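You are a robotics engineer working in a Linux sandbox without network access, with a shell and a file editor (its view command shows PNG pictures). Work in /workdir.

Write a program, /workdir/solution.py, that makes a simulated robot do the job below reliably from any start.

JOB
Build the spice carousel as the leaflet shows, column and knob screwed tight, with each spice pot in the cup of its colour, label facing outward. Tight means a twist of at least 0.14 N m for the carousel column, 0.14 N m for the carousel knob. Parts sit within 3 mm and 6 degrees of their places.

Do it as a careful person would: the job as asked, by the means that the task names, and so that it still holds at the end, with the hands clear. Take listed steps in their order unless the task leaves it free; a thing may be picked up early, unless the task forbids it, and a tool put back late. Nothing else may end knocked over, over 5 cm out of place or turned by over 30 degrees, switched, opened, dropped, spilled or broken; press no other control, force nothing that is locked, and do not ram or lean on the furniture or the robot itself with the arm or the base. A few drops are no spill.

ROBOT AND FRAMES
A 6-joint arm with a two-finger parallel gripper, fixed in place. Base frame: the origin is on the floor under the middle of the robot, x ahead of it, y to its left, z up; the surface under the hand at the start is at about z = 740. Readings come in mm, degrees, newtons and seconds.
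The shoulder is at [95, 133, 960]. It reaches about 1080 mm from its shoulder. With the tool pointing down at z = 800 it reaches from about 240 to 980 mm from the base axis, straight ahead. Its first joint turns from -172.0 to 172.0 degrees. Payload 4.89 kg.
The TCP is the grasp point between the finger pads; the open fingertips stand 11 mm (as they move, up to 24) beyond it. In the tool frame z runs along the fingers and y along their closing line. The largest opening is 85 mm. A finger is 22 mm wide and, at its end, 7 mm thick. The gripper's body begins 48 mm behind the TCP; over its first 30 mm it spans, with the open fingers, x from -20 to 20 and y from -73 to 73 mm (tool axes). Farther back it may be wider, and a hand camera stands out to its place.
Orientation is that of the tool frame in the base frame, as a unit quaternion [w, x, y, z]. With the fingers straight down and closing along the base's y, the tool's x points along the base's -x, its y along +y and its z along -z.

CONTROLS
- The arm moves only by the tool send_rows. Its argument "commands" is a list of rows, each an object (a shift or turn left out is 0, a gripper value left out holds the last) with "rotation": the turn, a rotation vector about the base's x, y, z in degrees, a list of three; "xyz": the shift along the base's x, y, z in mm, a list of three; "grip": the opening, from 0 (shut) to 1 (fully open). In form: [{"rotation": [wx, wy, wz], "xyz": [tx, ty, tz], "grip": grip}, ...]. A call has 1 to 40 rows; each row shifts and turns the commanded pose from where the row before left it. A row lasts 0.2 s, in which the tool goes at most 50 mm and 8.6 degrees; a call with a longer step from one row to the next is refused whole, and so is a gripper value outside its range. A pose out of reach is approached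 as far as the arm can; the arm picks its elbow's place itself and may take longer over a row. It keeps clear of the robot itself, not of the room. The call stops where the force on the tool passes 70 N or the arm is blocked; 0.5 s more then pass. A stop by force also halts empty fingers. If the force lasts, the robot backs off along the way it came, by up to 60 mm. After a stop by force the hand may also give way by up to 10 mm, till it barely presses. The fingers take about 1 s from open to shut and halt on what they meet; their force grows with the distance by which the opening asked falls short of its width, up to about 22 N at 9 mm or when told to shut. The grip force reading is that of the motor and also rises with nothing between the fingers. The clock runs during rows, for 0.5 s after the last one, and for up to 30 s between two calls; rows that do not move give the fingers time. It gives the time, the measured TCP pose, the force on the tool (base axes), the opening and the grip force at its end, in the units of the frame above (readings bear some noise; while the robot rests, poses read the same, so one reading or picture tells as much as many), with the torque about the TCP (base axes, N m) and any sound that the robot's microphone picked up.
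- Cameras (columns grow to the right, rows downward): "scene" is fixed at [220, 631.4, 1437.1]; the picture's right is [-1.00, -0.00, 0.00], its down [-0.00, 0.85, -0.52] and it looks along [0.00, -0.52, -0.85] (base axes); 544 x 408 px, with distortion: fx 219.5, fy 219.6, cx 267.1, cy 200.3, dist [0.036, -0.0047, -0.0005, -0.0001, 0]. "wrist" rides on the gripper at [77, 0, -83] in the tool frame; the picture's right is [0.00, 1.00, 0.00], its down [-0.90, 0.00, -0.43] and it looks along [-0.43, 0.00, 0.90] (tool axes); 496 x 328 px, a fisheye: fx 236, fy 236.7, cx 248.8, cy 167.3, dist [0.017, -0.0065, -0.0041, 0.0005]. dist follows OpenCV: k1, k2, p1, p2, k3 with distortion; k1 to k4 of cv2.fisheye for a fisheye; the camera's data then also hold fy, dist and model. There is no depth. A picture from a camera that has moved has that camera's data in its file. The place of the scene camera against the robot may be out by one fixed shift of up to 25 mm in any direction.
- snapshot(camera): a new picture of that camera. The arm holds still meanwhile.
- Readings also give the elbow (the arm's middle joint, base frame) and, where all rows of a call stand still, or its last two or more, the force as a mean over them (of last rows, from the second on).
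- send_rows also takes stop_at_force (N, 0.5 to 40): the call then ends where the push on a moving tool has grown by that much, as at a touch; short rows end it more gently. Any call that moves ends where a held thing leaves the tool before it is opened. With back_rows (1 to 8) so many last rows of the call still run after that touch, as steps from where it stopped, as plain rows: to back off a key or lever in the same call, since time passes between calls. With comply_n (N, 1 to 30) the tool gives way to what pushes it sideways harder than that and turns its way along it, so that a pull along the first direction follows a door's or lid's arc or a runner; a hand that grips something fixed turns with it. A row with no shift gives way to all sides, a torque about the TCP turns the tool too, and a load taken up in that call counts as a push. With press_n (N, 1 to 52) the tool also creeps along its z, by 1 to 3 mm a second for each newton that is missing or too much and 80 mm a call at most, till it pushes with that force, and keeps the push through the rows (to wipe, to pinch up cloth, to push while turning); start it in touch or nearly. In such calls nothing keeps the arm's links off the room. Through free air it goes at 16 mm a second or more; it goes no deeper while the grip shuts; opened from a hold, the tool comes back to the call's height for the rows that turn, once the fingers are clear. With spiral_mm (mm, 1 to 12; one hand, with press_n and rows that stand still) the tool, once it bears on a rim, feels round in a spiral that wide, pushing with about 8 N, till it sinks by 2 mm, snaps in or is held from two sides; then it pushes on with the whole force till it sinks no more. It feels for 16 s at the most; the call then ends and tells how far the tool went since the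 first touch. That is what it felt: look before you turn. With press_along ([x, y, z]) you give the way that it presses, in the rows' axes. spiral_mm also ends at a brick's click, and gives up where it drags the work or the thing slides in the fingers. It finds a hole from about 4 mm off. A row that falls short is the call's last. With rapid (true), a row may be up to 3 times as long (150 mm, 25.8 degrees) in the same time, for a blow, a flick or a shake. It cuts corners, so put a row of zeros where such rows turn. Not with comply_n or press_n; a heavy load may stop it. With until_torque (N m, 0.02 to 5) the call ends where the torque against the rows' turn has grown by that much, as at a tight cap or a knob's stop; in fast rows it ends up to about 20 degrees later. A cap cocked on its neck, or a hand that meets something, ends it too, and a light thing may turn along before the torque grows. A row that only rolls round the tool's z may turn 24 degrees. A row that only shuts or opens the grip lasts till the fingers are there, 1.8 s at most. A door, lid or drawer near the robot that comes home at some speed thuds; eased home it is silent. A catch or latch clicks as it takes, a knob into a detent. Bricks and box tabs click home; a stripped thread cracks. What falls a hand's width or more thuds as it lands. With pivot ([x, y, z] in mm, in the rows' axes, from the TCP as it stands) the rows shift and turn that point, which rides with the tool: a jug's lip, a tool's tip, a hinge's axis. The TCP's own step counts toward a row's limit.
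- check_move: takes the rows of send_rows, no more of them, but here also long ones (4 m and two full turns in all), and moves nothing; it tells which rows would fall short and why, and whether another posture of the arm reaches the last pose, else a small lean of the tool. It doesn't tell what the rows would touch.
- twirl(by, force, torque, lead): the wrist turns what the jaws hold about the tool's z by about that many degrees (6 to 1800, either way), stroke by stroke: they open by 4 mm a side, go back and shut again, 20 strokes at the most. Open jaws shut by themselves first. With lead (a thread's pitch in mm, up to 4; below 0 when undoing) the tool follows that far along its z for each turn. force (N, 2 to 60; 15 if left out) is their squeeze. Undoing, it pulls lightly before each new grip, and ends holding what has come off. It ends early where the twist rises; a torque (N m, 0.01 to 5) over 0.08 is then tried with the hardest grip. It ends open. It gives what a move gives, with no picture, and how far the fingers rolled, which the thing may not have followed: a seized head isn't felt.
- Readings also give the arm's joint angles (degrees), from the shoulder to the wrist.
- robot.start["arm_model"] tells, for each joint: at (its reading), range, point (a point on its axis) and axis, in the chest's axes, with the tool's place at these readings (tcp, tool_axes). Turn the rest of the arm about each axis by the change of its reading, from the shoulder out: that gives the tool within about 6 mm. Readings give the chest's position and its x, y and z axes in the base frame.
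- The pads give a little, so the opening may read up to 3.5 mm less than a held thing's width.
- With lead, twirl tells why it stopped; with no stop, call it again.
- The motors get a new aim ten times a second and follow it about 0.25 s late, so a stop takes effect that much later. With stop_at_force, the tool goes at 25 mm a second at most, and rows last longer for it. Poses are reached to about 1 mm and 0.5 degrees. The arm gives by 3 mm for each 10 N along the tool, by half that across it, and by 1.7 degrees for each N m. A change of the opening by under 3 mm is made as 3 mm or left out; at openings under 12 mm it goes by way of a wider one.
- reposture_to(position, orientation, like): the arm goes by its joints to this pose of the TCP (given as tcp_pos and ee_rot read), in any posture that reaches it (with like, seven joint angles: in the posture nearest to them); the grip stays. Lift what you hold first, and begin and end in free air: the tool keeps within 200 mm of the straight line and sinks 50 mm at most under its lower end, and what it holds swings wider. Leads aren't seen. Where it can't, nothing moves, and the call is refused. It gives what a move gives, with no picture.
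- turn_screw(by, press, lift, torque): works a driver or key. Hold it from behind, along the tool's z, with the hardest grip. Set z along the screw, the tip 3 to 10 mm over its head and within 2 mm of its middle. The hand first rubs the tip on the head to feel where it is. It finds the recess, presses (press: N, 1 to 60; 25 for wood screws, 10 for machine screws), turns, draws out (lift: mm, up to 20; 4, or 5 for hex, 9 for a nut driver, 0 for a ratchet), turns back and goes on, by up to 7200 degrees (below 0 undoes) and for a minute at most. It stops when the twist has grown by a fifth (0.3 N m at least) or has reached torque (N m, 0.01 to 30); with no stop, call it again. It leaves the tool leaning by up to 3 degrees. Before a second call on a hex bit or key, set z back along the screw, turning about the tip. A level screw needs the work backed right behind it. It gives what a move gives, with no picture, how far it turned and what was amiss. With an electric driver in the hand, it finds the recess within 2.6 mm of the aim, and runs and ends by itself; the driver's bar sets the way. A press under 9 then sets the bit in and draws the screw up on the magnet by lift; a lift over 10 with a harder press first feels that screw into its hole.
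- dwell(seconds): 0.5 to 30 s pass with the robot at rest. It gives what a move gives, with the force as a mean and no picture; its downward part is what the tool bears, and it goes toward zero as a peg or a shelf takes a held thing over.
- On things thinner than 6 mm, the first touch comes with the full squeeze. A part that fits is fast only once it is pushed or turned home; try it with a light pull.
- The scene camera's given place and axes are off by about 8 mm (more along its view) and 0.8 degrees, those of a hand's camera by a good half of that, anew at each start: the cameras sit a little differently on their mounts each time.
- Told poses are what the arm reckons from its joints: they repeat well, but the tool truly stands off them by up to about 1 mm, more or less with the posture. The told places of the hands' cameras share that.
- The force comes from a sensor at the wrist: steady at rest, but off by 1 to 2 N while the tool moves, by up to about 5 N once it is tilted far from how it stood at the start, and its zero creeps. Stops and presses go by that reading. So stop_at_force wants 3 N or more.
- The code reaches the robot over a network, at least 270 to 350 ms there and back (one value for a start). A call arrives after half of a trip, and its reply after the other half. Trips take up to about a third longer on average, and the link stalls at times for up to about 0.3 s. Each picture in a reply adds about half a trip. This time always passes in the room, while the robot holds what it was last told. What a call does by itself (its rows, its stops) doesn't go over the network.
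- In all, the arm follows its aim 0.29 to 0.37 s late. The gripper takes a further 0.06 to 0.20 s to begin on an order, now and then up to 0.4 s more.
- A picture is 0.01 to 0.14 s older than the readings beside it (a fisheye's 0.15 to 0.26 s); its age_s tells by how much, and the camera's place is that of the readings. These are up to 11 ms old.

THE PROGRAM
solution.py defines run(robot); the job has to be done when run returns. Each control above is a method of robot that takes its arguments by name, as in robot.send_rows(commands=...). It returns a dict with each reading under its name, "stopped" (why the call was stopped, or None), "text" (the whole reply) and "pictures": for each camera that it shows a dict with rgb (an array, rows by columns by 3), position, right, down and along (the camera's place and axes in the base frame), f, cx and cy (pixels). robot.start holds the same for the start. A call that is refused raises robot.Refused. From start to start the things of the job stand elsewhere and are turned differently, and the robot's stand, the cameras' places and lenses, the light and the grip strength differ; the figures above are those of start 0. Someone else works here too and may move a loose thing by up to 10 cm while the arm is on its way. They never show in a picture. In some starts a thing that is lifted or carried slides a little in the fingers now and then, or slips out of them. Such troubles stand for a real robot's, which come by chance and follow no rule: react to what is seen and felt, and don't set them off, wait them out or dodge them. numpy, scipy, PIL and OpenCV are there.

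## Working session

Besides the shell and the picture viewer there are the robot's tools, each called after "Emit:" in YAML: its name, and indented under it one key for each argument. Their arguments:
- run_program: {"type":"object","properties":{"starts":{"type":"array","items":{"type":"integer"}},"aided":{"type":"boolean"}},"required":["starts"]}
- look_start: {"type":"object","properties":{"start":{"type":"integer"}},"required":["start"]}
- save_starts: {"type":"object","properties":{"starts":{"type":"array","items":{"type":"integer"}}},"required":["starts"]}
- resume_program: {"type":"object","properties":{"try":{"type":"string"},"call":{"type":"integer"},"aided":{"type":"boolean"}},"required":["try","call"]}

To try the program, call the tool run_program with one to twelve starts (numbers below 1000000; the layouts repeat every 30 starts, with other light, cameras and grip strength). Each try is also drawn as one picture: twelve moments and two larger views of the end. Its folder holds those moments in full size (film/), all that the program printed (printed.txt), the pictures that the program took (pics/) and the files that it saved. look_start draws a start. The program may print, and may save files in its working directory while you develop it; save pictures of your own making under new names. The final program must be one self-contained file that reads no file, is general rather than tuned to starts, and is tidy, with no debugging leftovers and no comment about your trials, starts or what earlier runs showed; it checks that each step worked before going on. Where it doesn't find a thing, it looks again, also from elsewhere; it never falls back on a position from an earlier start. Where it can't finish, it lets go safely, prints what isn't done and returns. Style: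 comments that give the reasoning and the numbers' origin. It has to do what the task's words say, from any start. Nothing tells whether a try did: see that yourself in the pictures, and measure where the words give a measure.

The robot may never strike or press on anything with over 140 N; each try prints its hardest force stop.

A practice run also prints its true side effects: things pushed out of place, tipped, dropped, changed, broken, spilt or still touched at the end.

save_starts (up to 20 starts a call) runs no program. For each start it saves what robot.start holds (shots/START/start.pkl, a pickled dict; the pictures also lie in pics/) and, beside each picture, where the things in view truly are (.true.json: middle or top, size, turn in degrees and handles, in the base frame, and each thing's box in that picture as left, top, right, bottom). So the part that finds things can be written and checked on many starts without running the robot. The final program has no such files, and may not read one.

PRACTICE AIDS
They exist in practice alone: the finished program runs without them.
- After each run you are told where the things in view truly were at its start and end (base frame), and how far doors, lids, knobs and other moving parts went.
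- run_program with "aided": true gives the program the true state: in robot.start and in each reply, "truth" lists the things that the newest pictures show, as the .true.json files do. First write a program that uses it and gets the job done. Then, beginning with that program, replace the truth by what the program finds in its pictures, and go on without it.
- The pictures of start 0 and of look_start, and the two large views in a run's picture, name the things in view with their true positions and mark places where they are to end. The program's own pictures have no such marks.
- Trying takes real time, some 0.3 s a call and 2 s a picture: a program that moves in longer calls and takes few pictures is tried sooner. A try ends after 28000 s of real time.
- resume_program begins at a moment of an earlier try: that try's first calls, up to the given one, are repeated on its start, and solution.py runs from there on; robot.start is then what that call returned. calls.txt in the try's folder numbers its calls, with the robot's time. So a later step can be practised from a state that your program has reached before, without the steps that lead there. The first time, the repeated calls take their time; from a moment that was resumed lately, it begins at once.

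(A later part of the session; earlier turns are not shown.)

```bash
cd /workdir; ls runs/025_start94/pics | head -80 | tr '\n' ' '; cat mont.py; cat mc.py; cat mclib.py
```

```text
000_scene.json 000_scene.png 000_wrist.json 000_wrist.png 003_wrist.json 003_wrist.png 006_wrist.json 006_wrist.png 008_wrist.json 008_wrist.png 011_wrist.json 011_wrist.png 014_wrist.json 014_wrist.png 016_wrist.json 016_wrist.png 019_wrist.json 019_wrist.png 021_wrist.json 021_wrist.png 024_wrist.json 024_wrist.png 026_wrist.json 026_wrist.png 029_wrist.json 029_wrist.png 031_wrist.json 031_wrist.png 034_wrist.json 034_wrist.png 036_wrist.json 036_wrist.png 039_wrist.json 039_wrist.png 048_wrist.json 048_wrist.png 051_wrist.json 051_wrist.png 057_wrist.json 057_wrist.png 060_wrist.json 060_wrist.png 066_wrist.json 066_wrist.png 069_wrist.json 069_wrist.png 075_wrist.json 075_wrist.png 078_wrist.json 078_wrist.png 084_wrist.json 084_wrist.png 086_wrist.json 086_wrist.png 093_wrist.json 093_wrist.png 096_wrist.json 096_wrist.png 106_wrist.json 106_wrist.png 108_wrist.json 108_wrist.png 114_wrist.json 114_wrist.png 117_wrist.json 117_wrist.png 124_wrist.json 124_wrist.png 126_wrist.json 126_wrist.png 132_wrist.json 132_wrist.png 135_wrist.json 135_wrist.png 143_wrist.json 143_wrist.png 145_wrist.json 145_wrist.png 147_wrist.json 147_wrist.png import sys, cv2, numpy as np
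def mont(files, out, cols=2, s=1.0):
    ims=[cv2.imread(f) if isinstance(f,str) else f for f in files]
    ims=[cv2.resize(i,None,fx=s,fy=s,interpolation=cv2.INTER_CUBIC) for i in ims]
    h=max(i.shape[0] for i in ims); w=max(i.shape[1] for i in ims)
    rows=(len(ims)+cols-1)//cols
    M=np.zeros((rows*h,cols*w,3),np.uint8)
    for k,i in enumerate(ims):
        M[k//cols*h:k//cols*h+i.shape[0], k%cols*w:k%cols*w+i.shape[1]]=i
    cv2.imwrite(out,M)
if __name__=='__main__':
    mont(sys.argv[4:],sys.argv[1],int(sys.argv[2]),float(sys.argv[3]))
from off import *
import random
rng=np.random.default_rng(int(sys.argv[1])); random.seed(int(sys.argv[1]))
class FakeArm:
    width=85
    def move(s,route,**k): s.aim=s.pose=route[-1]; s.width=k.get('opening') or s.width
class J(Job):
    def __init__(s,sc):
        s.scene=sc; s.arm=FakeArm(); s.load=None; s.askew=0; s.log=[]
        s.arm.aim=s.arm.pose=s.within_reach(hand_pose(sc.on_table(sc.base.foot)+UP*330,45))
    def look(s): return None
    def find_carousel(s): s.view_over(s.scene.base.foot,s.scene.top_tier()[0].foot[2]-s.scene.table+190); return True
    def take(s,part,grip):
        s.travel(backed(part.pose@grip,STAND_OFF),HOLDS[part.kind].opening); s.load,s.grip=part,grip; s.arm.width=HOLDS[part.kind].width; s.log.append((part.name,round(tilt_of(part.pose)),round(180-tilt_of(part.pose@grip))))
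    def set_down(s,goal):
        s.travel(shifted(goal@s.grip,UP*80)); s.load.pose=goal; s.arm.aim=backed(goal@s.grip,STAND_OFF); s.arm.width=HOLDS[s.load.kind].opening; s.load=None
    def fit_load(s,spin,grip):
        g=s.scene.goal(s.load,spin); s.travel(shifted(g@s.grip,UP*rise_over(s.scene,s.load,g)))
    def screw_tight(s,p): return True
fs=glob.glob('/workdir/runs/02[23]_*/snap_*.pkl'); random.shuffle(fs); n=bad=0; T0=time.time()
for f in fs:
    if time.time()-T0>float(sys.argv[2]): break
    r=pickle.load(open(f,'rb'))
    if not r['state']['load']: continue
    v=snapf(f); sc=v.scene; p=v.load
    if p in sc.built: continue
    here=p.middle.copy()
    for _ in range(200):
        A=p.attitudes() if p.kind not in('wheel','bearing') else [pose()]
        a=A[0] if rng.random()<.15 else A[rng.integers(len(A))]
        s=rng.random(); xy=here*s+(1-s)*sc.base.foot+rng.normal(size=3)*80
        p.pose=pose(sc.on_table(xy),UP*rng.uniform(0,360))@a@spun(rng.uniform(0,360)); pts=apply(p.pose,p.rim_points())
        if cv2.pointPolygonTest(sc.field,tuple(xy[:2]),True)>-50 and min(t.distance(pts).min() for t in sc.things([p]))>0 and ((pts-sc.wall[:3,3])@sc.wall[:3,0]).min()>0 and norm((p.middle-sc.base.foot)[:2])>80: break
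    p.tried=[]; start=p.pose.copy(); j=J(sc); n+=1; t0=time.time()
    near=min(((t.distance(pts).min(),t.name) for t in sc.things([p])))
    try:
        spot=sc.spot_under(p)
        for turn in (-90,0,90): j.view_over(spot,130+p.extent,turn,15)
        j.bring(p); res='ok'
    except Trouble as e: res=str(e); bad+=1
    if res!='ok': pickle.dump((f,start),open('v/mc_%s_%d.pkl'%(sys.argv[1],n),'wb'))
    if res!='ok' or len(j.log)>3: print(n,f.split('runs/')[1],p.name,'tilt %.0f'%tilt_of(start),'r %.0f'%norm((apply(start,UP*p.height/2)-sc.base.foot)[:2]),'near %.0f %s'%near,len(sc.built),res,j.log,'%.0fs'%(time.time()-t0),flush=True)
print(n,bad)
from off import *
import random

class FakeArm:
    width=85
    def move(s,route,**k): s.aim=s.pose=route[-1]; s.width=k.get('opening') or s.width
class J(Job):
    def __init__(s,sc):
        s.scene=sc; s.arm=FakeArm(); s.load=None; s.askew=0; s.log=[]
        s.arm.aim=s.arm.pose=s.within_reach(hand_pose(sc.on_table(sc.base.foot)+UP*330,45))
    def look(s): return None
    def find_carousel(s): s.view_over(s.scene.base.foot,s.scene.top_tier()[0].foot[2]-s.scene.table+190); return True
    def take(s,part,grip):
        s.travel(backed(part.pose@grip,STAND_OFF),HOLDS[part.kind].opening); s.load,s.grip=part,grip; s.arm.width=HOLDS[part.kind].width; s.log.append((part.name,round(tilt_of(part.pose)),round(180-tilt_of(part.pose@grip))))
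    def set_down(s,goal):
        s.travel(shifted(goal@s.grip,UP*80)); s.load.pose=goal; s.arm.aim=backed(goal@s.grip,STAND_OFF); s.arm.width=HOLDS[s.load.kind].opening; s.load=None
    def fit_load(s,spin,grip):
        g=s.scene.goal(s.load,spin); s.travel(shifted(g@s.grip,UP*rise_over(s.scene,s.load,g)))
    def screw_tight(s,p): return True
```

```bash
cd /workdir; P=runs/025_start94/pics; python3 mont.py o.png 3 1.0 $P/093_wrist.png $P/096_wrist.png $P/106_wrist.png $P/108_wrist.png $P/114_wrist.png $P/117_wrist.png $P/124_wrist.png $P/126_wrist.png $P/132_wrist.png; grep -n snapshot runs/025_start94/calls.txt | sed -n 20,36p; cat $P/106_wrist.json
```

```text
51:51 120.8 s snapshot
53:53 124.5 s snapshot
58:58 133.9 s snapshot
60:60 138.6 s snapshot
65:65 152.5 s snapshot
67:67 156.1 s snapshot
72:72 167.5 s snapshot
74:74 174.5 s snapshot
81:81 309.6 s snapshot
83:83 314.2 s snapshot
88:88 325.1 s snapshot
91:91 333.9 s snapshot
97:97 346.9 s snapshot
99:99 350.4 s snapshot
104:104 361.3 s snapshot
107:107 379.5 s snapshot
114:114 399.2 s snapshot
{"position": [415.1, 347.6, 1047.7], "right": [-0.2931, 0.9561, -0.0011], "down": [0.8584, 0.2637, 0.4402], "along": [0.421, 0.1281, -0.898], "f": 236.0, "cx": 248.8, "cy": 167.3, "fy": 236.7, "dist": [0.017, -0.0065, -0.0041, 0.0005], "model": "fisheye", "age_s": 0.229}
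```

View /workdir/o.png

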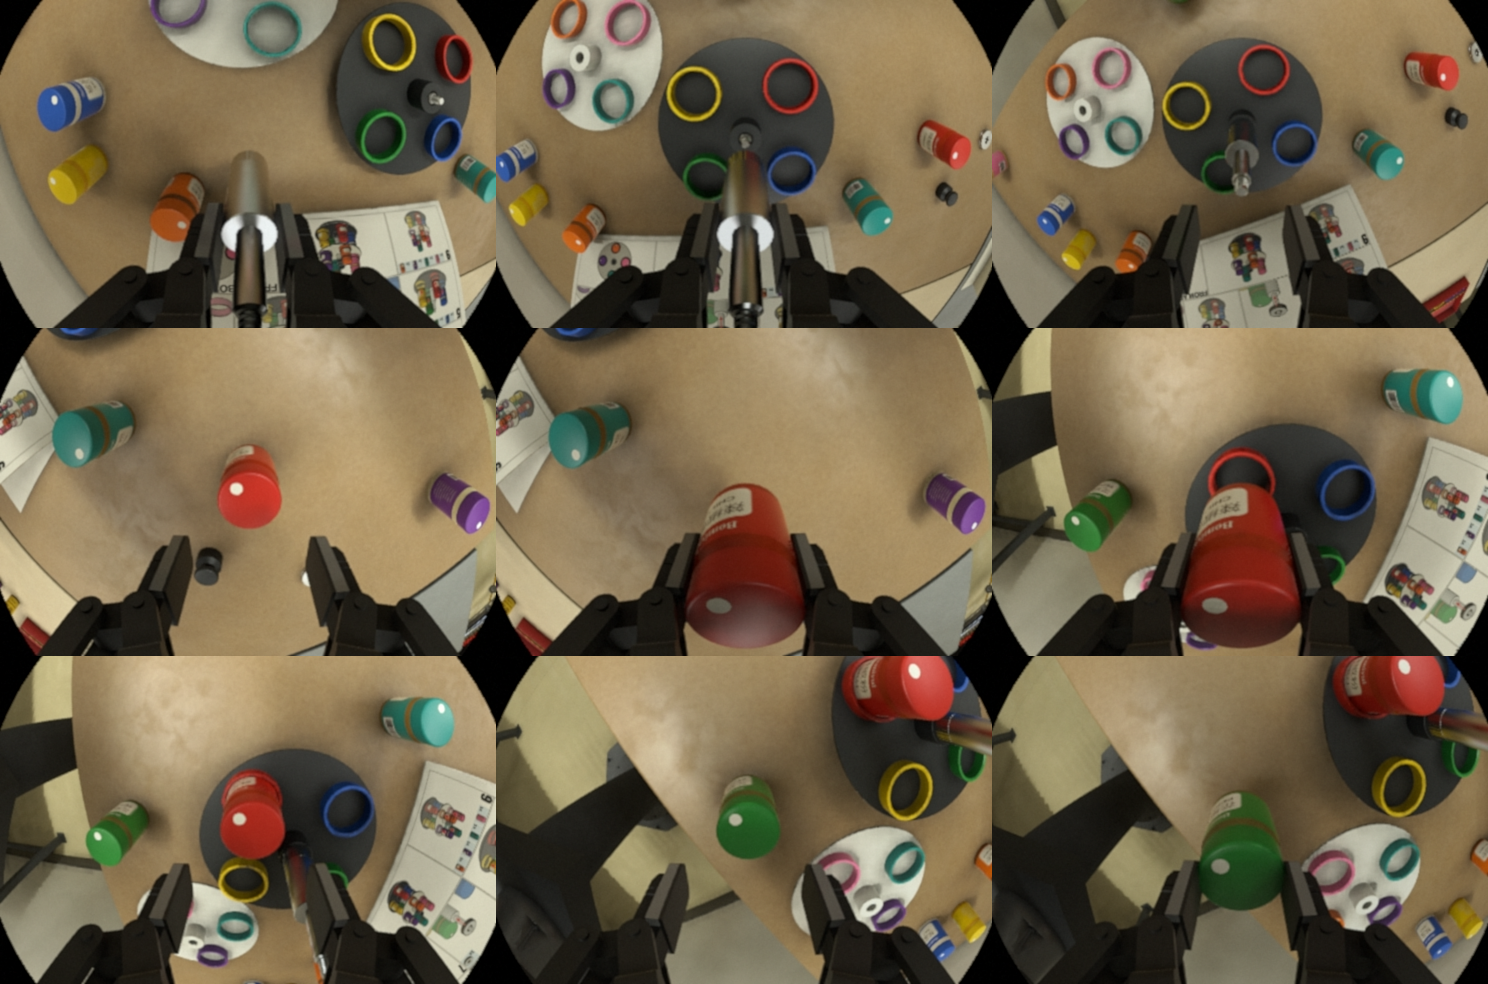

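```bash
cd /workdir; P=runs/025_start94/pics; ls $P | grep wrist.png | sed -n 30,48p | tr '\n' ' '; python3 mont.py o.png 3 1.0 $P/135_wrist.png $P/143_wrist.png $P/145_wrist.png $P/147_wrist.png $P/150_wrist.png $P/152_wrist.png; for k in 132 135 143 145 147; do cat $P/${k}_wrist.json | cut -c1-140; echo; done
```

```text
108_wrist.png 114_wrist.png 117_wrist.png 124_wrist.png 126_wrist.png 132_wrist.png 135_wrist.png 143_wrist.png 145_wrist.png 147_wrist.png 150_wrist.png 152_wrist.png 154_wrist.png 157_wrist.png 160_wrist.png 162_wrist.png 164_wrist.png 166_wrist.png 168_wrist.png {"position": [334.6, 325.2, 965.3], "right": [0.9779, 0.2088, 0.0045], "down": [0.1868, -0.884, 0.4286], "along": [0.0934, -0.4183, -0.9035]

{"position": [613.1, 311.3, 1007.9], "right": [-0.6914, -0.7225, 0.0029], "down": [-0.6505, 0.6243, 0.4326], "along": [-0.3143, 0.2971, -0.9

{"position": [436.8, 315.2, 1035.5], "right": [-0.7146, 0.6995, 0.0024], "down": [0.6326, 0.6449, 0.4289], "along": [0.2984, 0.3081, -0.9034

{"position": [479.6, 342.6, 1112.7], "right": [-0.9406, 0.3396, -0.0008], "down": [0.3062, 0.8491, 0.4305], "along": [0.1469, 0.4047, -0.902

{"position": [534.4, 290.6, 1113.0], "right": [-0.3464, 0.9381, -0.0025], "down": [0.8472, 0.3141, 0.4287], "along": [0.4029, 0.1464, -0.903
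```

View /workdir/o.png

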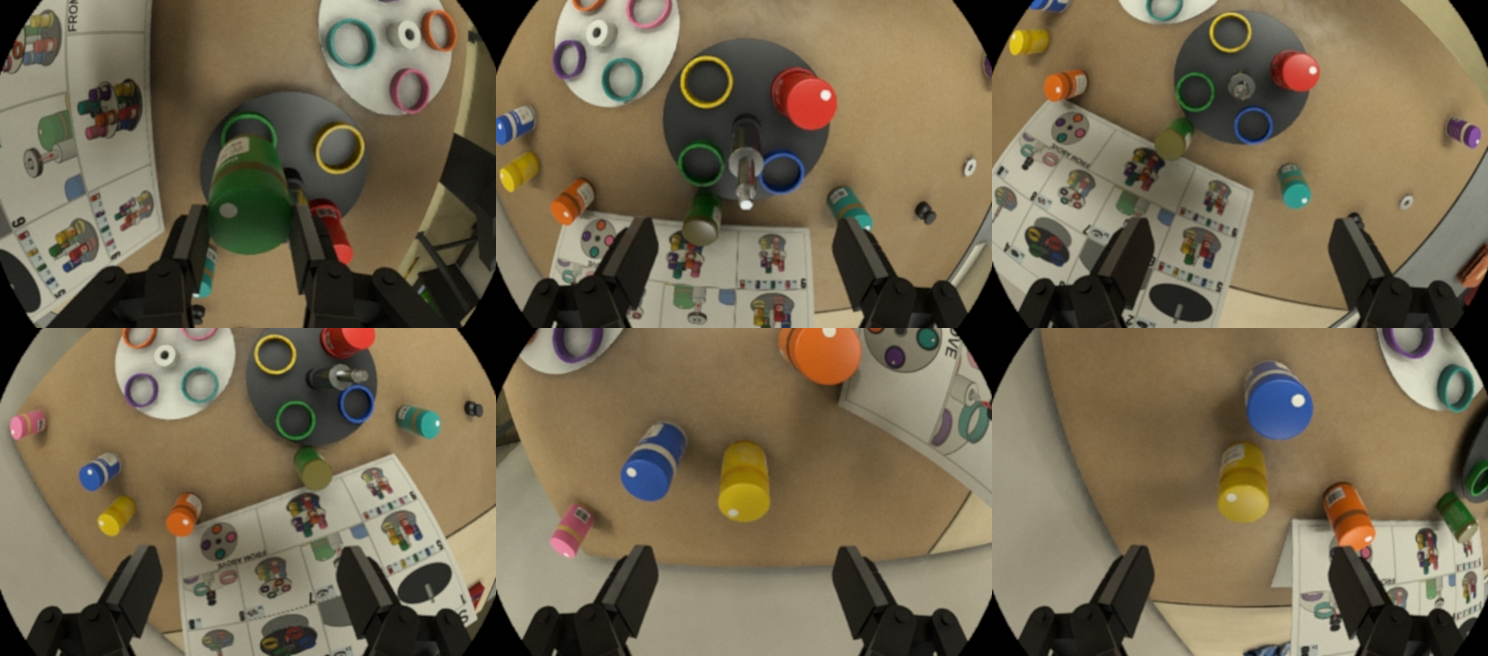

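```bash
cd /workdir; cat src/z_dev.py; cat off.py | head -80; ls runs | sed 's/_start.*//' | uniq -c
```

```text
# ======== development harness (not part of the final program)
import pickle, time, traceback, builtins
NAMES={'chilli':'red','curry':'yellow','pepper':'green','salt':'blue','five':'orange','garlic':'purple','cumin':'teal','ginger':'pink'}
LOG=open('log.txt','w'); DEV=dict(calls=0,truth={},job=None,n=0,t=0,notes=[])
def log(*a):
    LOG.write('[%d %.0f] '%(DEV['calls'],DEV['t'])+' '.join(str(np.round(x,2).tolist()) if isinstance(x,(np.ndarray,float,np.floating)) else str(x) for x in a)+'\n'); LOG.flush()
def print(*a):
    log('PRINT',*a); t=' '.join(map(str,a))
    if 'is in its place' not in t: DEV['notes'].append('[%d]'%DEV['calls']+t)
def tmatch(part,truth):
    c=[t for t in truth if t['name'].endswith(part.kind) and (part.kind not in('pot','wheel') or NAMES.get(t['name'].split()[0],t['name'].split()[0])==part.name.split()[0])]
    return min(c,key=lambda t:norm(part.middle-t['centre'])) if c else None
def terr(part):
    t=tmatch(part,DEV.get('last',[])) if part.pose is not None else None
    if not t: return 'no truth'
    return 'true %s yaw %s tilt %s | est-true %s dyaw %.1f tilt %.1f'%(t['centre'],t['yaw'],t['tilt'],np.round(part.middle-t['centre'],1).tolist(),wrap(bearing_of(part.pose[:3,0])-t['yaw']+90),tilt_of(part.pose))
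class Spy:
    def __init__(s,r): s.r=r; s.start=r.start; s.Refused=r.Refused
    def __getattr__(s,k):
        def f(**kw):
            if k=='send_rows' and DEV.get('drop') is not None and DEV['job'].load and not set(kw)-{'commands'}:
                rows=kw['commands']
                if DEV['drop']<len(rows):
                    n=DEV['drop']; DEV['drop']=None; log('SABOTAGE',DEV['job'].load.name)
                    r=dict(f(commands=rows[:n]+[dict(rows[n],grip=1.0)]+[{}]*3)); r['stopped']='sabotage'; return r
                DEV['drop']-=len(rows)
            r=getattr(s.r,k)(**kw); DEV['calls']+=1; DEV['t']=r.get('time',DEV['t'])
            if 'truth' in r:
                DEV['last']=r['truth']; ld=DEV['job'].load
                for t in r['truth']:
                    if 'bearing' in t['name']: continue
                    o=DEV['truth'].get(t['name']); DEV['truth'][t['name']]=t
                    if o and (norm(np.subtract(o['centre'],t['centre']))>4 or abs(wrap(o['yaw']-t['yaw']))>5) and not (ld and tmatch(ld,[t])): log('MOVED',t['name'],o['centre'],o['yaw'],'->',t['centre'],t['yaw'],'tilt',t['tilt'])
                if ld and 'left' in (r.get('stopped') or ''): log('SLIP',ld.name,terr(ld))
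            if k=='twirl' and not DEV.get('keys'): DEV['keys']=1; log(list(r))
            if k=='snapshot':
                DEV['n']+=1; j=DEV['job']
                if kw['camera']=='wrist':
                    st=dict(error=j.camera.error,told=j.camera.told,scene=j.scene,load=j.load,grip=j.grip)
                    pickle.dump(dict(r,tcp_pos=j.arm.reading['tcp_pos'],ee_rot=j.arm.reading['ee_rot'],width=j.arm.width,state=plain(st)),open('snap_%03d_%d.pkl'%(DEV['n'],DEV['calls']),'wb'))
                log('  snap',DEV['n'])
            else:
                known=('time','tcp_pos','ee_rot','ft_force','ft_torque','width','grasp_force','joint angles','elbow','chest','joints allow','truth','stopped')
                extra=[l[:150] for l in r['text'].split('\n') if not l.startswith(known)]
                log('  ',k,len(kw.get('commands',[])),{a:b for a,b in kw.items() if a!='commands'} or '',r['tcp_pos'],'F',r['ft_force'],'Tz',r['ft_torque'][2],'w',r['width'],r['stopped'] or '',extra or '')
            return r
        return f
def plain(o):
    if isinstance(o,(Part,Leaflet,Scene)): return {'__':type(o).__name__,**plain(o.__dict__)}
    if isinstance(o,dict): return {k:plain(v) for k,v in o.items()}
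    if isinstance(o,list): return [plain(v) for v in o]
    return o
def traced(cls,name,after=None):
    f=getattr(cls,name)
    def g(self,*a,**k):
        p=[x for x in a if isinstance(x,Part)] or ([self.load] if getattr(self,'load',None) else [])
        t0=time.process_time()
        r=f(self,*a,**k)
        log(name,p[0].name if p else '','->',np.round(r,2).tolist() if isinstance(r,(tuple,float)) else r if isinstance(r,(bool,np.bool_)) else '',terr(p[0]) if p else '',after(self) if after else '','cpu %.1f'%(time.process_time()-t0))
        return r
    setattr(cls,name,g)
for n_ in ('measure','placing_error','find_carousel'): traced(Scene,n_)
traced(Scene,'track_carousel',lambda s:terr(s.top_tier()[0]))
for n_ in ('measure_load','lower_onto','screw_tight','shift','recover','mount','spot','turn_label'): traced(Job,n_)
_settle=Scene.settle
def settle(self,part,views,spot):
    t0=time.process_time(); r=_settle(self,part,views,spot); log('  settle',part.name,'at',spot,'agree',float(r.agreement),terr(r),'cpu %.1f'%(time.process_time()-t0)); return r
Scene.settle=settle
_pg=plan_grasp
def plan_grasp(scene,part,goals,**k):
    t0=time.process_time(); r=_pg(scene,part,goals,**k); log('plan_grasp',part.name,'tilt %.0f'%tilt_of(part.pose),'->',None if r is None else 'hand tilt %.0f / %.0f'%(180-tilt_of(part.pose@r[0]),180-tilt_of(r[1]@r[0])),'cpu %.1f'%(time.process_time()-t0)); return r
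_ml=Job.measure_load
def ml(self,view):
    g=self.grip.copy(); _ml(self,view); d=inverse(g)@self.grip
    if norm(d[:3,3])>1 or norm(turn_between(g,self.grip))>2: log('REGRIP',d[:3,3],turn_between(g,self.grip)); DEV['notes'].append('[%d]regrip %s %.0f/%.0f'%(DEV['calls'],self.load.name,norm(d[:3,3]),norm(turn_between(g,self.grip))))
Job.measure_load=ml
traced(Job,'survey',lambda j:'table %.1f cal %s'%(j.scene.table,np.round(j.camera.error[:3,3],1)))
def judge(T):
    g={t['name']:t for t in T}; out=[]; B=g.get('carousel base') or g.get('black carousel wheel') or g.get('white carousel wheel')
    if not B: return 'no base seen'
    B=np.array(B['centre'][:2]); worst=0; n=0
    for t in T:
        c=np.array(t['centre']); r=norm(c[:2]-B); nm=t['name']; z=t['foot_top_z'][0]-740
        if nm.endswith('pot'):
            col=NAMES[nm.split()[0]]; up=col in('purple','teal','pink','orange'); w=g.get(('white' if up else 'black')+' carousel wheel')
            k={'yellow':0,'green':1,'blue':2,'red':3,'purple':0,'teal':1,'pink':2,'orange':3}[col]
            az=w['yaw']+90*k if w else float(bearing_of(c[:2]-B)); e=norm(c[:2]-B-66*heading(az)[:2]); la=wrap(t['yaw']-90-az); worst=max(worst,abs(la)); n+=1
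            if e>2.5 or abs(la)>4.5 or abs(z-(137 if up else 27))>2.5 or t['tilt']>3: out.append('%s e%.1f label%.0f z%.0f tilt%s'%(col,e,la,z,t['tilt']))
        elif nm!='leaflet' and 'base' not in nm:
            zs={'thrust bearing':(14,124),'black carousel wheel':(23,),'white carousel wheel':(133,),'carousel column':(54,),'carousel knob':(164,)}[nm]; n+=1
            if r>2 or min(abs(z-q) for q in zs)>(3 if 'wheel' in nm else 1.1): out.append('%s r%.1f z%.0f'%(nm,r,z))
    return ('BAD '+'; '.join(out) if out else 'GOOD')+' seen %d worst label %.0f'%(n,worst)
_init=Job.__init__
def init(self,robot): DEV['job']=self; _init(self,robot)
Job.__init__=init
SABOTAGE=%SAB%
RNG=np.random.default_rng()
_take=Job.take
def take(self,part,grip):
    if RNG.random()<SABOTAGE and DEV.get('drops',0)<3: DEV['drop']=int(RNG.integers(1,26)); DEV['drops']=DEV.get('drops',0)+1
    else: DEV['drop']=None
    return _take(self,part,grip)
Job.take=take
real_run=run
def run(robot):
    spy=Spy(robot)
    try: real_run(spy)
    except Exception: log(traceback.format_exc()); DEV['notes'].append('CRASH '+traceback.format_exc()[-300:])
    if 'truth' in robot.start:
        T={}
        for cam in ('scene','wrist'):
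            for t in spy.snapshot(camera=cam)['truth']: T[t['name'],tuple(t['centre'])]=t
        DEV['notes'].append(judge(list(T.values()))); log(list(T.values()))
    log(DEV['notes']); builtins.print(' '.join(DEV['notes'][:-1])[-420:]+' '+DEV['notes'][-1][:90])
"""offline helpers"""
import glob,pickle,sys,time
from mont import mont
for f in sorted(glob.glob('/workdir/src/[a-y]_*.py')): exec(compile(open(f).read(),f,'exec'))
def kind_of(n):
    for k in SOLIDS:
        if n.endswith(k): return k
def true_part(t):
    k=kind_of(t['name']); yaw=t['yaw']-(90 if k=='pot' else 0)
    return Part(k,t['name'],pose([*t['centre'][:2],t['foot_top_z'][0]],(0,0,yaw)))
def load_run(d):
    s=int(d.split('start')[-1]); fs=sorted(glob.glob(d+'/snap_*.pkl')); rs=[pickle.load(open(f,'rb')) for f in fs]
    r=rs[0]; tool=pose(r['tcp_pos']); tool[:3,:3]=Rotation.from_quat(np.roll(r['ee_rot'],-1)).as_matrix()
    cam=Camera(r,tool); V=[]
    for f,r in zip(fs,rs):
        v=View(r['pictures']['wrist'],cam,r['tcp_pos'],r['width']); v.tag=f.split('snap_')[1][:-4]; v.truth=r['truth']; V.append(v)
    T={}
    for v in V:
        for t in v.truth: T[t['name']+(str(int(t['centre'][1]>t['centre'][0])) if 'bear' in t['name'] else '')]=t
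    return cam,V,T
def draw(v,parts,s=2,others=None):
    im=cv2.resize(np.clip(v.image[...,::-1]*1.3,0,255).astype(np.uint8),None,fx=s,fy=s,interpolation=cv2.INTER_CUBIC)
    for c in cv2.findContours(v.free,cv2.RETR_LIST,cv2.CHAIN_APPROX_NONE)[0]: cv2.polylines(im,[c*s],True,(0,255,255))
    for p in parts:
        t=Trace(p,v,others or parts)
        for q,w in zip(t.pixels,t.support()): im[min(int((q[1]+.5)*s),im.shape[0]-1),min(int((q[0]+.5)*s),im.shape[1]-1)]=(0,255,0) if w>.4 else (255,0,255)
    return im
RUNS=sorted(glob.glob('/workdir/runs/014_*'))

NAMES={'chilli':'red','curry':'yellow','pepper':'green','salt':'blue','five':'orange','garlic':'purple','cumin':'teal','ginger':'pink'}
def match(part,truth):
    c=[t for t in truth if kind_of(t['name'])==part.kind and (part.kind not in('pot','wheel') or NAMES.get(t['name'].split()[0],t['name'].split()[0])==part.name.split()[0])]
    return min(c,key=lambda t:norm(part.middle-t['centre'])) if c else None
def err(part,truth):
    t=match(part,truth); e=norm(part.middle[:2]-t['centre'][:2])
    return '%.1f'%e+('/%.0f'%wrap(bearing_of(part.pose[:3,0])-t['yaw']+90) if part.kind in('pot','wheel') else '')

def unplain(o):
    if isinstance(o,dict):
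        if '__' in o:
            x=object.__new__(globals()[o['__']]); x.__dict__.update({k:unplain(v) for k,v in o.items() if k!='__'})
            if o['__']=='Part': x.solid=np.array(SOLIDS[x.kind],float); x.tried=o.get('tried',[]); x.fallen=o.get('fallen',x.pose is not None and not x.upright)
            return x
        return {k:unplain(v) for k,v in o.items()}
    if isinstance(o,list): return [unplain(v) for v in o]
    return o
def snap(run,start,call):
    f=glob.glob('/workdir/runs/%03d_start%d/snap_*_%d.pkl'%(run,start,call))[0]
    return snapf(f)
def snapf(f):
    r=pickle.load(open(f,'rb')); st=unplain(r['state']); cam=object.__new__(Camera); cam.error,cam.told=st['error'],st['told']
    v=View(r['pictures']['wrist'],cam,r['tcp_pos'],r['width']); v.truth=r.get('truth'); v.r=r; sc=st['scene']
    sc.built=[sc.parts[p.name] for p in sc.built]
    v.scene=sc; v.load=sc.parts[st['load'].name] if st['load'] else None; v.grip=st['grip']
    return v
      1 002
      1 004
      1 005
      1 006
      1 007
      1 008
      1 009
      1 010
      3 011
      1 012
      1 013
      6 014
      1 015
     12 016
      1 017
      1 018
      1 019
      3 020
      6 021
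      8 022
     10 023
      8 024
     10 025
```

```bash
cd /workdir; cat src/f_scene.py
```

```text
# ---------------------------------------------------------------- the scene

MOST_OFFSET = 5     # cups and spindles hold a part to 1 mm; one that has missed them is over 10 mm off


class Scene:
    """What is known of the table and the things on it."""

    def __init__(self):
        self.table = 740.0          # the task's rough figure, till the fingertips have felt it
        self.parts = {}
        self.built = []             # the base and what has been mounted on it
        self.leaflet = None
        self.wall = None            # a pose on the wall's foot whose x axis points into the room
        self.white = self.wood = None
        self.field = None           # the outline of the ground that the parts stood on at first

    @property
    def base(self):
        return self.parts['base']

    @property
    def loose(self):
        return [part for part in self.parts.values() if part not in self.built]

    def things(self, without=()):
        return [thing for thing in [*self.parts.values(), self.leaflet] if thing and thing not in without]

    def on_table(self, point):
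        return np.array([*point[:2], self.table])

    # ---- keeping clear

    def clearance(self, poses, body, without=()):
        """For each pose of the hand, the least gap between its body or the wrist and anything else."""
        points = np.concatenate([apply(poses, body[:, :3]), posture(poses[:, :3, 3], poses[:, :3, 2])[1]], 1)
        radii = np.concatenate([body[:, 3], [62] * 3])
        # The table's height is known so well that the fingertips may come 3 mm closer to it than to other things.
        gap = points[..., 2] - self.table + 3
        if self.wall is not None:
            gap = np.minimum(gap, (points - self.wall[:3, 3]) @ self.wall[:3, 0])
        for thing in self.things(without):
            near = norm(points - thing.middle) < thing.extent + radii + 25
            gap[near] = np.minimum(gap[near], thing.distance(points[near]))
        return np.minimum(gap - radii, 25).min(1)

    # ---- colours

    def hsv(self, colours):
        balanced = np.float32(colours / self.white)
        return cv2.cvtColor(balanced.reshape(1, -1, 3), cv2.COLOR_RGB2HSV).reshape(balanced.shape)

    def hue_errors(self, colour):
        """How far a colour lies from each of HUES, in degrees.  Grey is far from all."""
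        hue, saturation, _ = self.hsv(colour)
        return abs(wrap(hue - np.array(list(HUES.values())))) + 100 * (saturation < 0.15)

    def looks_right(self, part, views):
        """Whether the colour at the part's supposed place is the part's own."""
        if part.kind in ('column', 'bearing') and not part.upright:
            return True     # a chrome wall has no colour of its own
        if part.kind == 'wheel':
            colour = plate_colour(part, views)
        else:
            rings = PATCHES[part.kind]
            patch = np.concatenate([radius * CIRCLE + UP * height for radius, height, _ in rings])
            normals = np.concatenate([(facing == 0) * CIRCLE + UP * facing for _, _, facing in rings])
            colour = colour_at(apply(part.pose, patch), views, [part], normals @ part.pose[:3, :3].T)
        if colour is None:
            return False
        _, saturation, value = self.hsv(colour)
        if part.kind == 'pot':
            return saturation > 0.15 and part.name == f'{list(HUES)[self.hue_errors(colour).argmin()]} pot'
        if part.kind == 'wheel':
            return (value > 0.6) == (part.name == 'white wheel')
        return saturation < 0.27        # the others are grey; the table has 0.33

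    def cup_errors(self, wheel, views):
        """For each of the wheel's cups, how far its rim's colour lies from each of HUES."""
        others = [wheel] + [part for part in self.built if part.kind == 'pot']
        rims = [colour_at(apply(wheel.pose, CUP_CIRCLE * heading(a) + 24.5 * CIRCLE + UP * CUP_TOP), views, others)
                for a in (0, 90, 180, 270)]
        return np.array([np.zeros(len(HUES)) if rim is None else self.hue_errors(rim) for rim in rims])

    def name_cups(self, views):
        """Reads the cups' colours.  The leaflet shows orange above red, so these count as each wheel's first."""
        wheels = [self.parts['black wheel'], self.parts['white wheel']]
        errors = np.concatenate([self.cup_errors(wheel, views) for wheel in wheels])
        cups, colours = linear_sum_assignment(errors)
        if errors[cups, colours].max() > 25:
            raise Trouble('the colours of the cups are not clear')
        for wheel, own in zip(wheels, np.array(list(HUES))[colours].reshape(2, 4).tolist()):
            first = int(np.argmin([abs(wrap(HUES[colour] - 10)) for colour in own]))
            wheel.cups = own[first:] + own[:first]
            wheel.pose = wheel.pose @ spun(90 * first)

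    def turn_to_cups(self, wheel, views):
        """Finds how a wheel is turned: first the cups' pattern, then, if they have names, which is which."""
        start = wheel.pose

        def merit(angle):
            wheel.pose = start @ spun(angle)
            return agreement(traces_of([wheel], views))
        merit(max(range(-45, 45, 3), key=merit))
        fit([wheel], views, level(wheel), search=1.5)
        if wheel.cups:
            errors = self.cup_errors(wheel, views)[:, [list(HUES).index(colour) for colour in wheel.cups]]
            wheel.pose = wheel.pose @ spun(90 * np.argmin([np.trace(np.roll(errors, -k, 0)) for k in range(4)]))

    # ---- finding

    def candidates(self, kind, views, centre, half, count, without=()):
        """Upright parts of a kind that the views may show on free ground at the centre's height, the likeliest first."""
        large = kind in ('base', 'wheel')
        grid = level_grid(centre, half, 4 if large else 2)
        merit = sum(ring_map(views, grid, *ring, slack=4 * large) for ring in RINGS[kind])
        merit[norm((grid - SHOULDER)[..., :2]) > REACH] = -9
        others = self.things(without)
        for thing in others:
            near = norm(grid - thing.middle) < thing.extent + 20
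            merit[near] -= 9 * (thing.distance(grid[near] + UP * 3) < 8)
        found = []
        for place in peaks(merit, grid, count, 60 if large else 20):
            part = Part(kind, kind, pose(place))
            if kind == 'wheel':
                self.turn_to_cups(part, views)
            part.agreement = fit([part], views, level(part), others, search=1.5 if large else 0.7)
            # A glimpse of an arc proves little: any straight edge matches it.
            part.agreement *= min(1, sum(trace.share for trace in traces_of([part], views, others)))
            if all(norm(part.foot - other.foot) > 10 for other in found):
                found.append(part)
        return sorted(found, key=lambda part: -part.agreement)

    def find_large_parts(self, views, centre):
        """Finds the base and both wheels, and with them the colours of white and of the table."""
        self.parts, centre = {}, self.on_table(centre)
        # Before the camera is calibrated the views agree only to some 10 mm, so less is asked of them.
        wheels = [wheel for wheel in self.candidates('wheel', views, centre, 600, 4) if wheel.agreement > 0.3][:2]
        plates = [plate_colour(wheel, views) for wheel in wheels]
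        if len(wheels) < 2 or any(plate is None for plate in plates):
            raise Trouble('the wheels were not found')
        order = np.argsort([plate.sum() for plate in plates])
        self.white = plates[order[1]]
        for name, k in zip(('black wheel', 'white wheel'), order):
            wheels[k].name = name
            self.parts[name] = wheels[k]
        bases = [base for base in self.candidates('base', views, centre, 600, 4)
                 if base.agreement > 0.25 and self.looks_right(base, views)]
        if not bases:
            raise Trouble('the base was not found')
        self.parts['base'], self.built = bases[0], bases[:1]
        self.wood = tint(colour_at(self.base.foot + 100 * CIRCLE, views))

    def strangeness(self, views, points, known=()):
        """0 where some view shows the table's colour, about 1 for grey or white, NaN where the table is hidden."""
        least = np.nan
        for view in views:
            pixels = view.project(points)
            away = norm(tint(sample(cv2.GaussianBlur(view.image, (0, 0), 1), pixels)) - self.wood)
            seen = sample(view.free_of(known), pixels, cv2.INTER_NEAREST) > 0
            least = np.fmin(least, np.where(seen, away / norm(self.wood - tint(self.white)), np.nan))
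        return least

    def find_surroundings(self, views):
        """Finds the wall at the table's right end and the leaflet behind the base, from where bare table shows."""
        cell = 4
        grid = level_grid(self.base.foot, 800, cell)
        least = self.strangeness(views, grid)
        sign = np.float32(least < 0.3) - np.float32(least > 0.5)        # 1 for table, -1 for something else
        for part in self.parts.values():
            sign[norm(grid - part.foot) < part.radius + 8] = 0
        ahead = bearing_of(self.base.foot - SHOULDER)

        def best_match(angles, allowed, pattern):
            """The place and angle at which a pattern (a function of x, y in its own frame) fits best."""
            around, best = level_grid(np.zeros(3), 270, cell), (-np.inf, None)
            for angle in angles:
                kernel = np.float32(pattern(around @ heading(angle), around @ heading(angle + 90)))
                merit = np.where(allowed, cv2.filter2D(sign, -1, kernel / abs(kernel).sum(), borderType=0), -1)
                if merit.max() > best[0]:
                    best = merit.max(), pose(grid.reshape(-1, 3)[merit.argmax()], UP * angle)
            return best

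        forward, left = (grid - self.base.foot) @ heading(ahead), (grid - self.base.foot) @ heading(ahead + 90)
        wall_merit, self.wall = best_match(ahead + 90 + np.arange(-40, 40), left < -350,
                                           lambda x, y: np.sign(x) * (abs(x) < 16) * (abs(y) < 220))
        half = Leaflet.HALF_WIDTH
        leaflet_merit, place = best_match(
            ahead + np.arange(-45, 46, 2), (forward > 60) & (abs(left) < 400),
            lambda x, y: np.where((x > 0) & (abs(y) < half), -1, 1) * (x > -16) * (x < 28) * (abs(y) < half + 24))
        if min(wall_merit, leaflet_merit) < 0.35:
            raise Trouble('the wall or the leaflet was not found')
        self.leaflet = Leaflet(place)
        fit([self.leaflet], views, Freedom([6 * place[:3, 0], 15 * place[:3, 1]], [2 * UP], place[:3, 3]), search=2)

    def find_small_parts(self, views):
        """Adds the small parts that are still missing, as far as the views show them."""
        wanted = {'pot': [f'{colour} pot' for colour in HUES], 'knob': ['knob'], 'column': ['column'],
                  'bearing': ['first bearing', 'second bearing']}
        # The plainest kinds come first, so that their edges cannot pass for the chrome parts.
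        for kind, names in wanted.items():
            missing = [name for name in names if name not in self.parts]
            for part in self.candidates(kind, views, self.base.foot, 660, len(missing) + 4) if missing else []:
                for part.name in missing:
                    if part.name not in self.parts and self.confirmed(part, views, part.agreement):
                        self.parts[part.name] = part
                        break
        return [name for names in wanted.values() for name in names if name not in self.parts]

    def confirmed(self, part, views, agreed):
        """Whether outline and colour bear out a part.  Reads an upright pot's label on the way."""
        return (agreed > LEAST_AGREEMENT[part.kind] and self.looks_right(part, views)
                and (part.kind != 'pot' or not part.upright or read_label(part, views)))

    def measure(self, part, views, spread=4.0):
        """Refines the pose of a loose part that should be within 2 spreads of where it was.  Tells if it is."""
        trial = part.at(part.pose)
        if not self.confirmed(trial, views, fit([trial], views, level(trial, spread), self.things([part]), search=2)):
            return False
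        part.adopt(trial)
        return True

    def spot_under(self, part):
        """The point under a part's middle, at the height of what it rests on."""
        lowest = apply(part.pose, part.rim_points())[:, 2].min()
        return np.array([*part.middle[:2], lowest if lowest > self.table + 6 else self.table])

    def likely_spots(self, part, views, centre, half):
        """Where a lost part may be.

        That is where it was, where a round top like its own shows, on patches
        of table that no known thing accounts for, and on the carousel.
        """
        spots = [self.spot_under(part)]
        spots += [found.foot for found in self.candidates(part.kind, views, self.on_table(centre), half, 4, [part])[:2]]
        cell, size = 3, max(12, part.radius / 2)
        grid = level_grid(self.on_table(centre), half, cell)
        odd = self.strangeness(views, grid + UP * 4, self.things([part]))
        odd = np.float32(np.clip(np.nan_to_num(odd), 0, 1))
        # A patch stands out from the ground around it, which the floor beyond the table does not.
        merit = cv2.GaussianBlur(odd, (0, 0), size / cell) - cv2.GaussianBlur(odd, (0, 0), 3 * size / cell)
        spots += peaks(merit * (norm((grid - SHOULDER)[..., :2]) < REACH), grid, 6, 3 * size)
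        top = self.top_tier()[0]
        if norm((top.foot - centre)[:2]) < half:
            heights = [PLATE_TOP, CUP_TOP] if top.kind == 'wheel' else [8]
            spots += [top.foot + 55 * heading(a) + UP * z for z in heights for a in range(0, 360, 45)]
        return spots

    def settle(self, part, views, spot):
        """The part in the attitude and place, within 25 mm of a spot, that the views bear out best."""
        others = self.things([part])
        views = sorted(views, key=lambda view: norm(view.eye - spot) + 999 * (not view.sees(view.project(spot))))[:3]
        trials = [part.at(shifted(attitude, spot)) for attitude in part.attitudes()]
        for trial in trials:
            trial.fallen = not trial.upright
            if part.kind == 'wheel':
                self.turn_to_cups(trial, views)
            traces = traces_of([trial], views, others)
            turns = [UP * 4] * (5 < tilt_of(trial.pose) < 175)
            freedom = Freedom([(10, 0, 0), (0, 10, 0)], turns, trial.middle)
            if traces:
                trial.pose = freedom.motion(coarse_search(traces, freedom, 2.5)) @ trial.pose
            trial.agreement = agreement(traces_of([trial], views, others))
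        trials = sorted(trials, key=lambda trial: -trial.agreement)[:5]
        for trial in trials:
            trial.agreement = fit([trial], views, level(trial, 3), others, search=2)
            propped = trial.at(trial.pose)
            propped.agreement = fit([propped], views, tipping(trial, 3), others, search=2)
            # More freedom always fits a little better, so it has to gain more than that.
            if propped.agreement > trial.agreement + 0.08:
                trial.pose, trial.agreement = propped.pose, propped.agreement - 0.08
            # Chance helps a short outline more than a long one, and the best of so many ways of lying most.
            length = 1 + sum(len(trace.points) for trace in traces_of([trial], views, others))
            trial.agreement -= (0.3 + trial.fallen) / math.sqrt(length) + 0.3 * (not self.looks_right(trial, views))
        return max(trials, key=lambda trial: trial.agreement)

    # ---- the carousel

    def wheel_of(self, pot):
        return next(part for part in self.parts.values() if pot.name.split()[0] in part.cups)

    def top_tier(self):
        """The uppermost wheel with the pots on it, or the base while it has no wheel."""
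        wheels = [part for part in self.built if part.kind == 'wheel']
        if not wheels:
            return [self.base]
        return [wheels[-1]] + [part for part in self.built if part.kind == 'pot' and self.wheel_of(part) is wheels[-1]]

    def track_carousel(self, views):
        """Measures the carousel anew.  Tells whether it shows within 6 mm of where it was."""
        tier = self.top_tier()
        trial = [part.at(part.pose) for part in tier]
        # A wheel spins freely, and its play on the spindle lets it dip by 2 degrees towards a load.
        turns = [(0.7, 0, 0), (0, 0.7, 0), (0, 0, 2)] if tier[0].kind == 'wheel' else []
        others = self.things(tier) + trial
        fit(trial, views, level(trial[0], 2), others, search=3)
        agreed = fit(trial, views, Freedom([(2, 0, 0), (0, 2, 0)], turns, trial[0].foot), others)
        if agreed < LEAST_AGREEMENT[tier[0].kind]:
            return False
        self.move_carousel(trial[0].pose)
        return True

    def find_carousel(self, views):
        """Looks for a carousel that may have been pushed along, or its wheel spun.  Tells whether it was found."""
        top = self.top_tier()[0]
        for found in self.candidates(top.kind, views, top.foot, 200, 5, self.built):
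            found.name, found.cups = top.name, top.cups
            if self.confirmed(found, views, found.agreement):
                if top.kind == 'wheel':
                    self.turn_to_cups(found, views)
                self.move_carousel(found.pose)
                return self.track_carousel(views)
        return False

    def move_carousel(self, top_pose):
        """Books a new pose of the top tier.  What lies below follows it sideways."""
        tier = self.top_tier()
        motion, shift = top_pose @ inverse(tier[0].pose), (top_pose[:3, 3] - tier[0].foot) * [1, 1, 0]
        for part in self.built:
            part.pose = motion @ part.pose if part in tier else shifted(part.pose, shift)

    def placing_error(self, part, views):
        """How far a mounted part is seen from its goal.  Reads a pot's label on the way."""
        seen, others = part.at(part.pose), self.things([part])
        agreed = fit([seen], views, Freedom(np.eye(3), pivot=seen.foot), others, search=2)
        # Much of a mounted part is hidden, so less is asked of its outline.
        if agreed < LEAST_AGREEMENT[part.kind] - 0.1 or (part.kind == 'pot' and not read_label(seen, views, others)):
            return np.inf
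        if part.kind == 'pot':
            part.adopt(seen)
        return norm(seen.foot - self.goal(part)[:3, 3])

    def at_goal(self, part):
        return part.upright and norm(part.foot - self.goal(part)[:3, 3]) < MOST_OFFSET

    def label_error(self, pot):
        return wrap(bearing_of(pot.pose[:3, 0]) - bearing_of(self.goal(pot)[:3, 0]))

    def goal(self, part, spin=0.0):
        """Where a part belongs.  A pot's label then points away from the carousel's axis."""
        if part.kind == 'pot':
            wheel = self.wheel_of(part)
            cup = wheel.pose @ spun(90 * wheel.cups.index(part.name.split()[0]))
            place = apply(cup, np.array([CUP_CIRCLE, 0, CUP_TOP - 4])) - UP * (CUP_TOP - 4 - PLATE_TOP)
            return pose(place, UP * bearing_of(cup[:3, 0]))
        return pose(self.on_table(self.base.foot) + UP * STACK[part.name], UP * spin)
```

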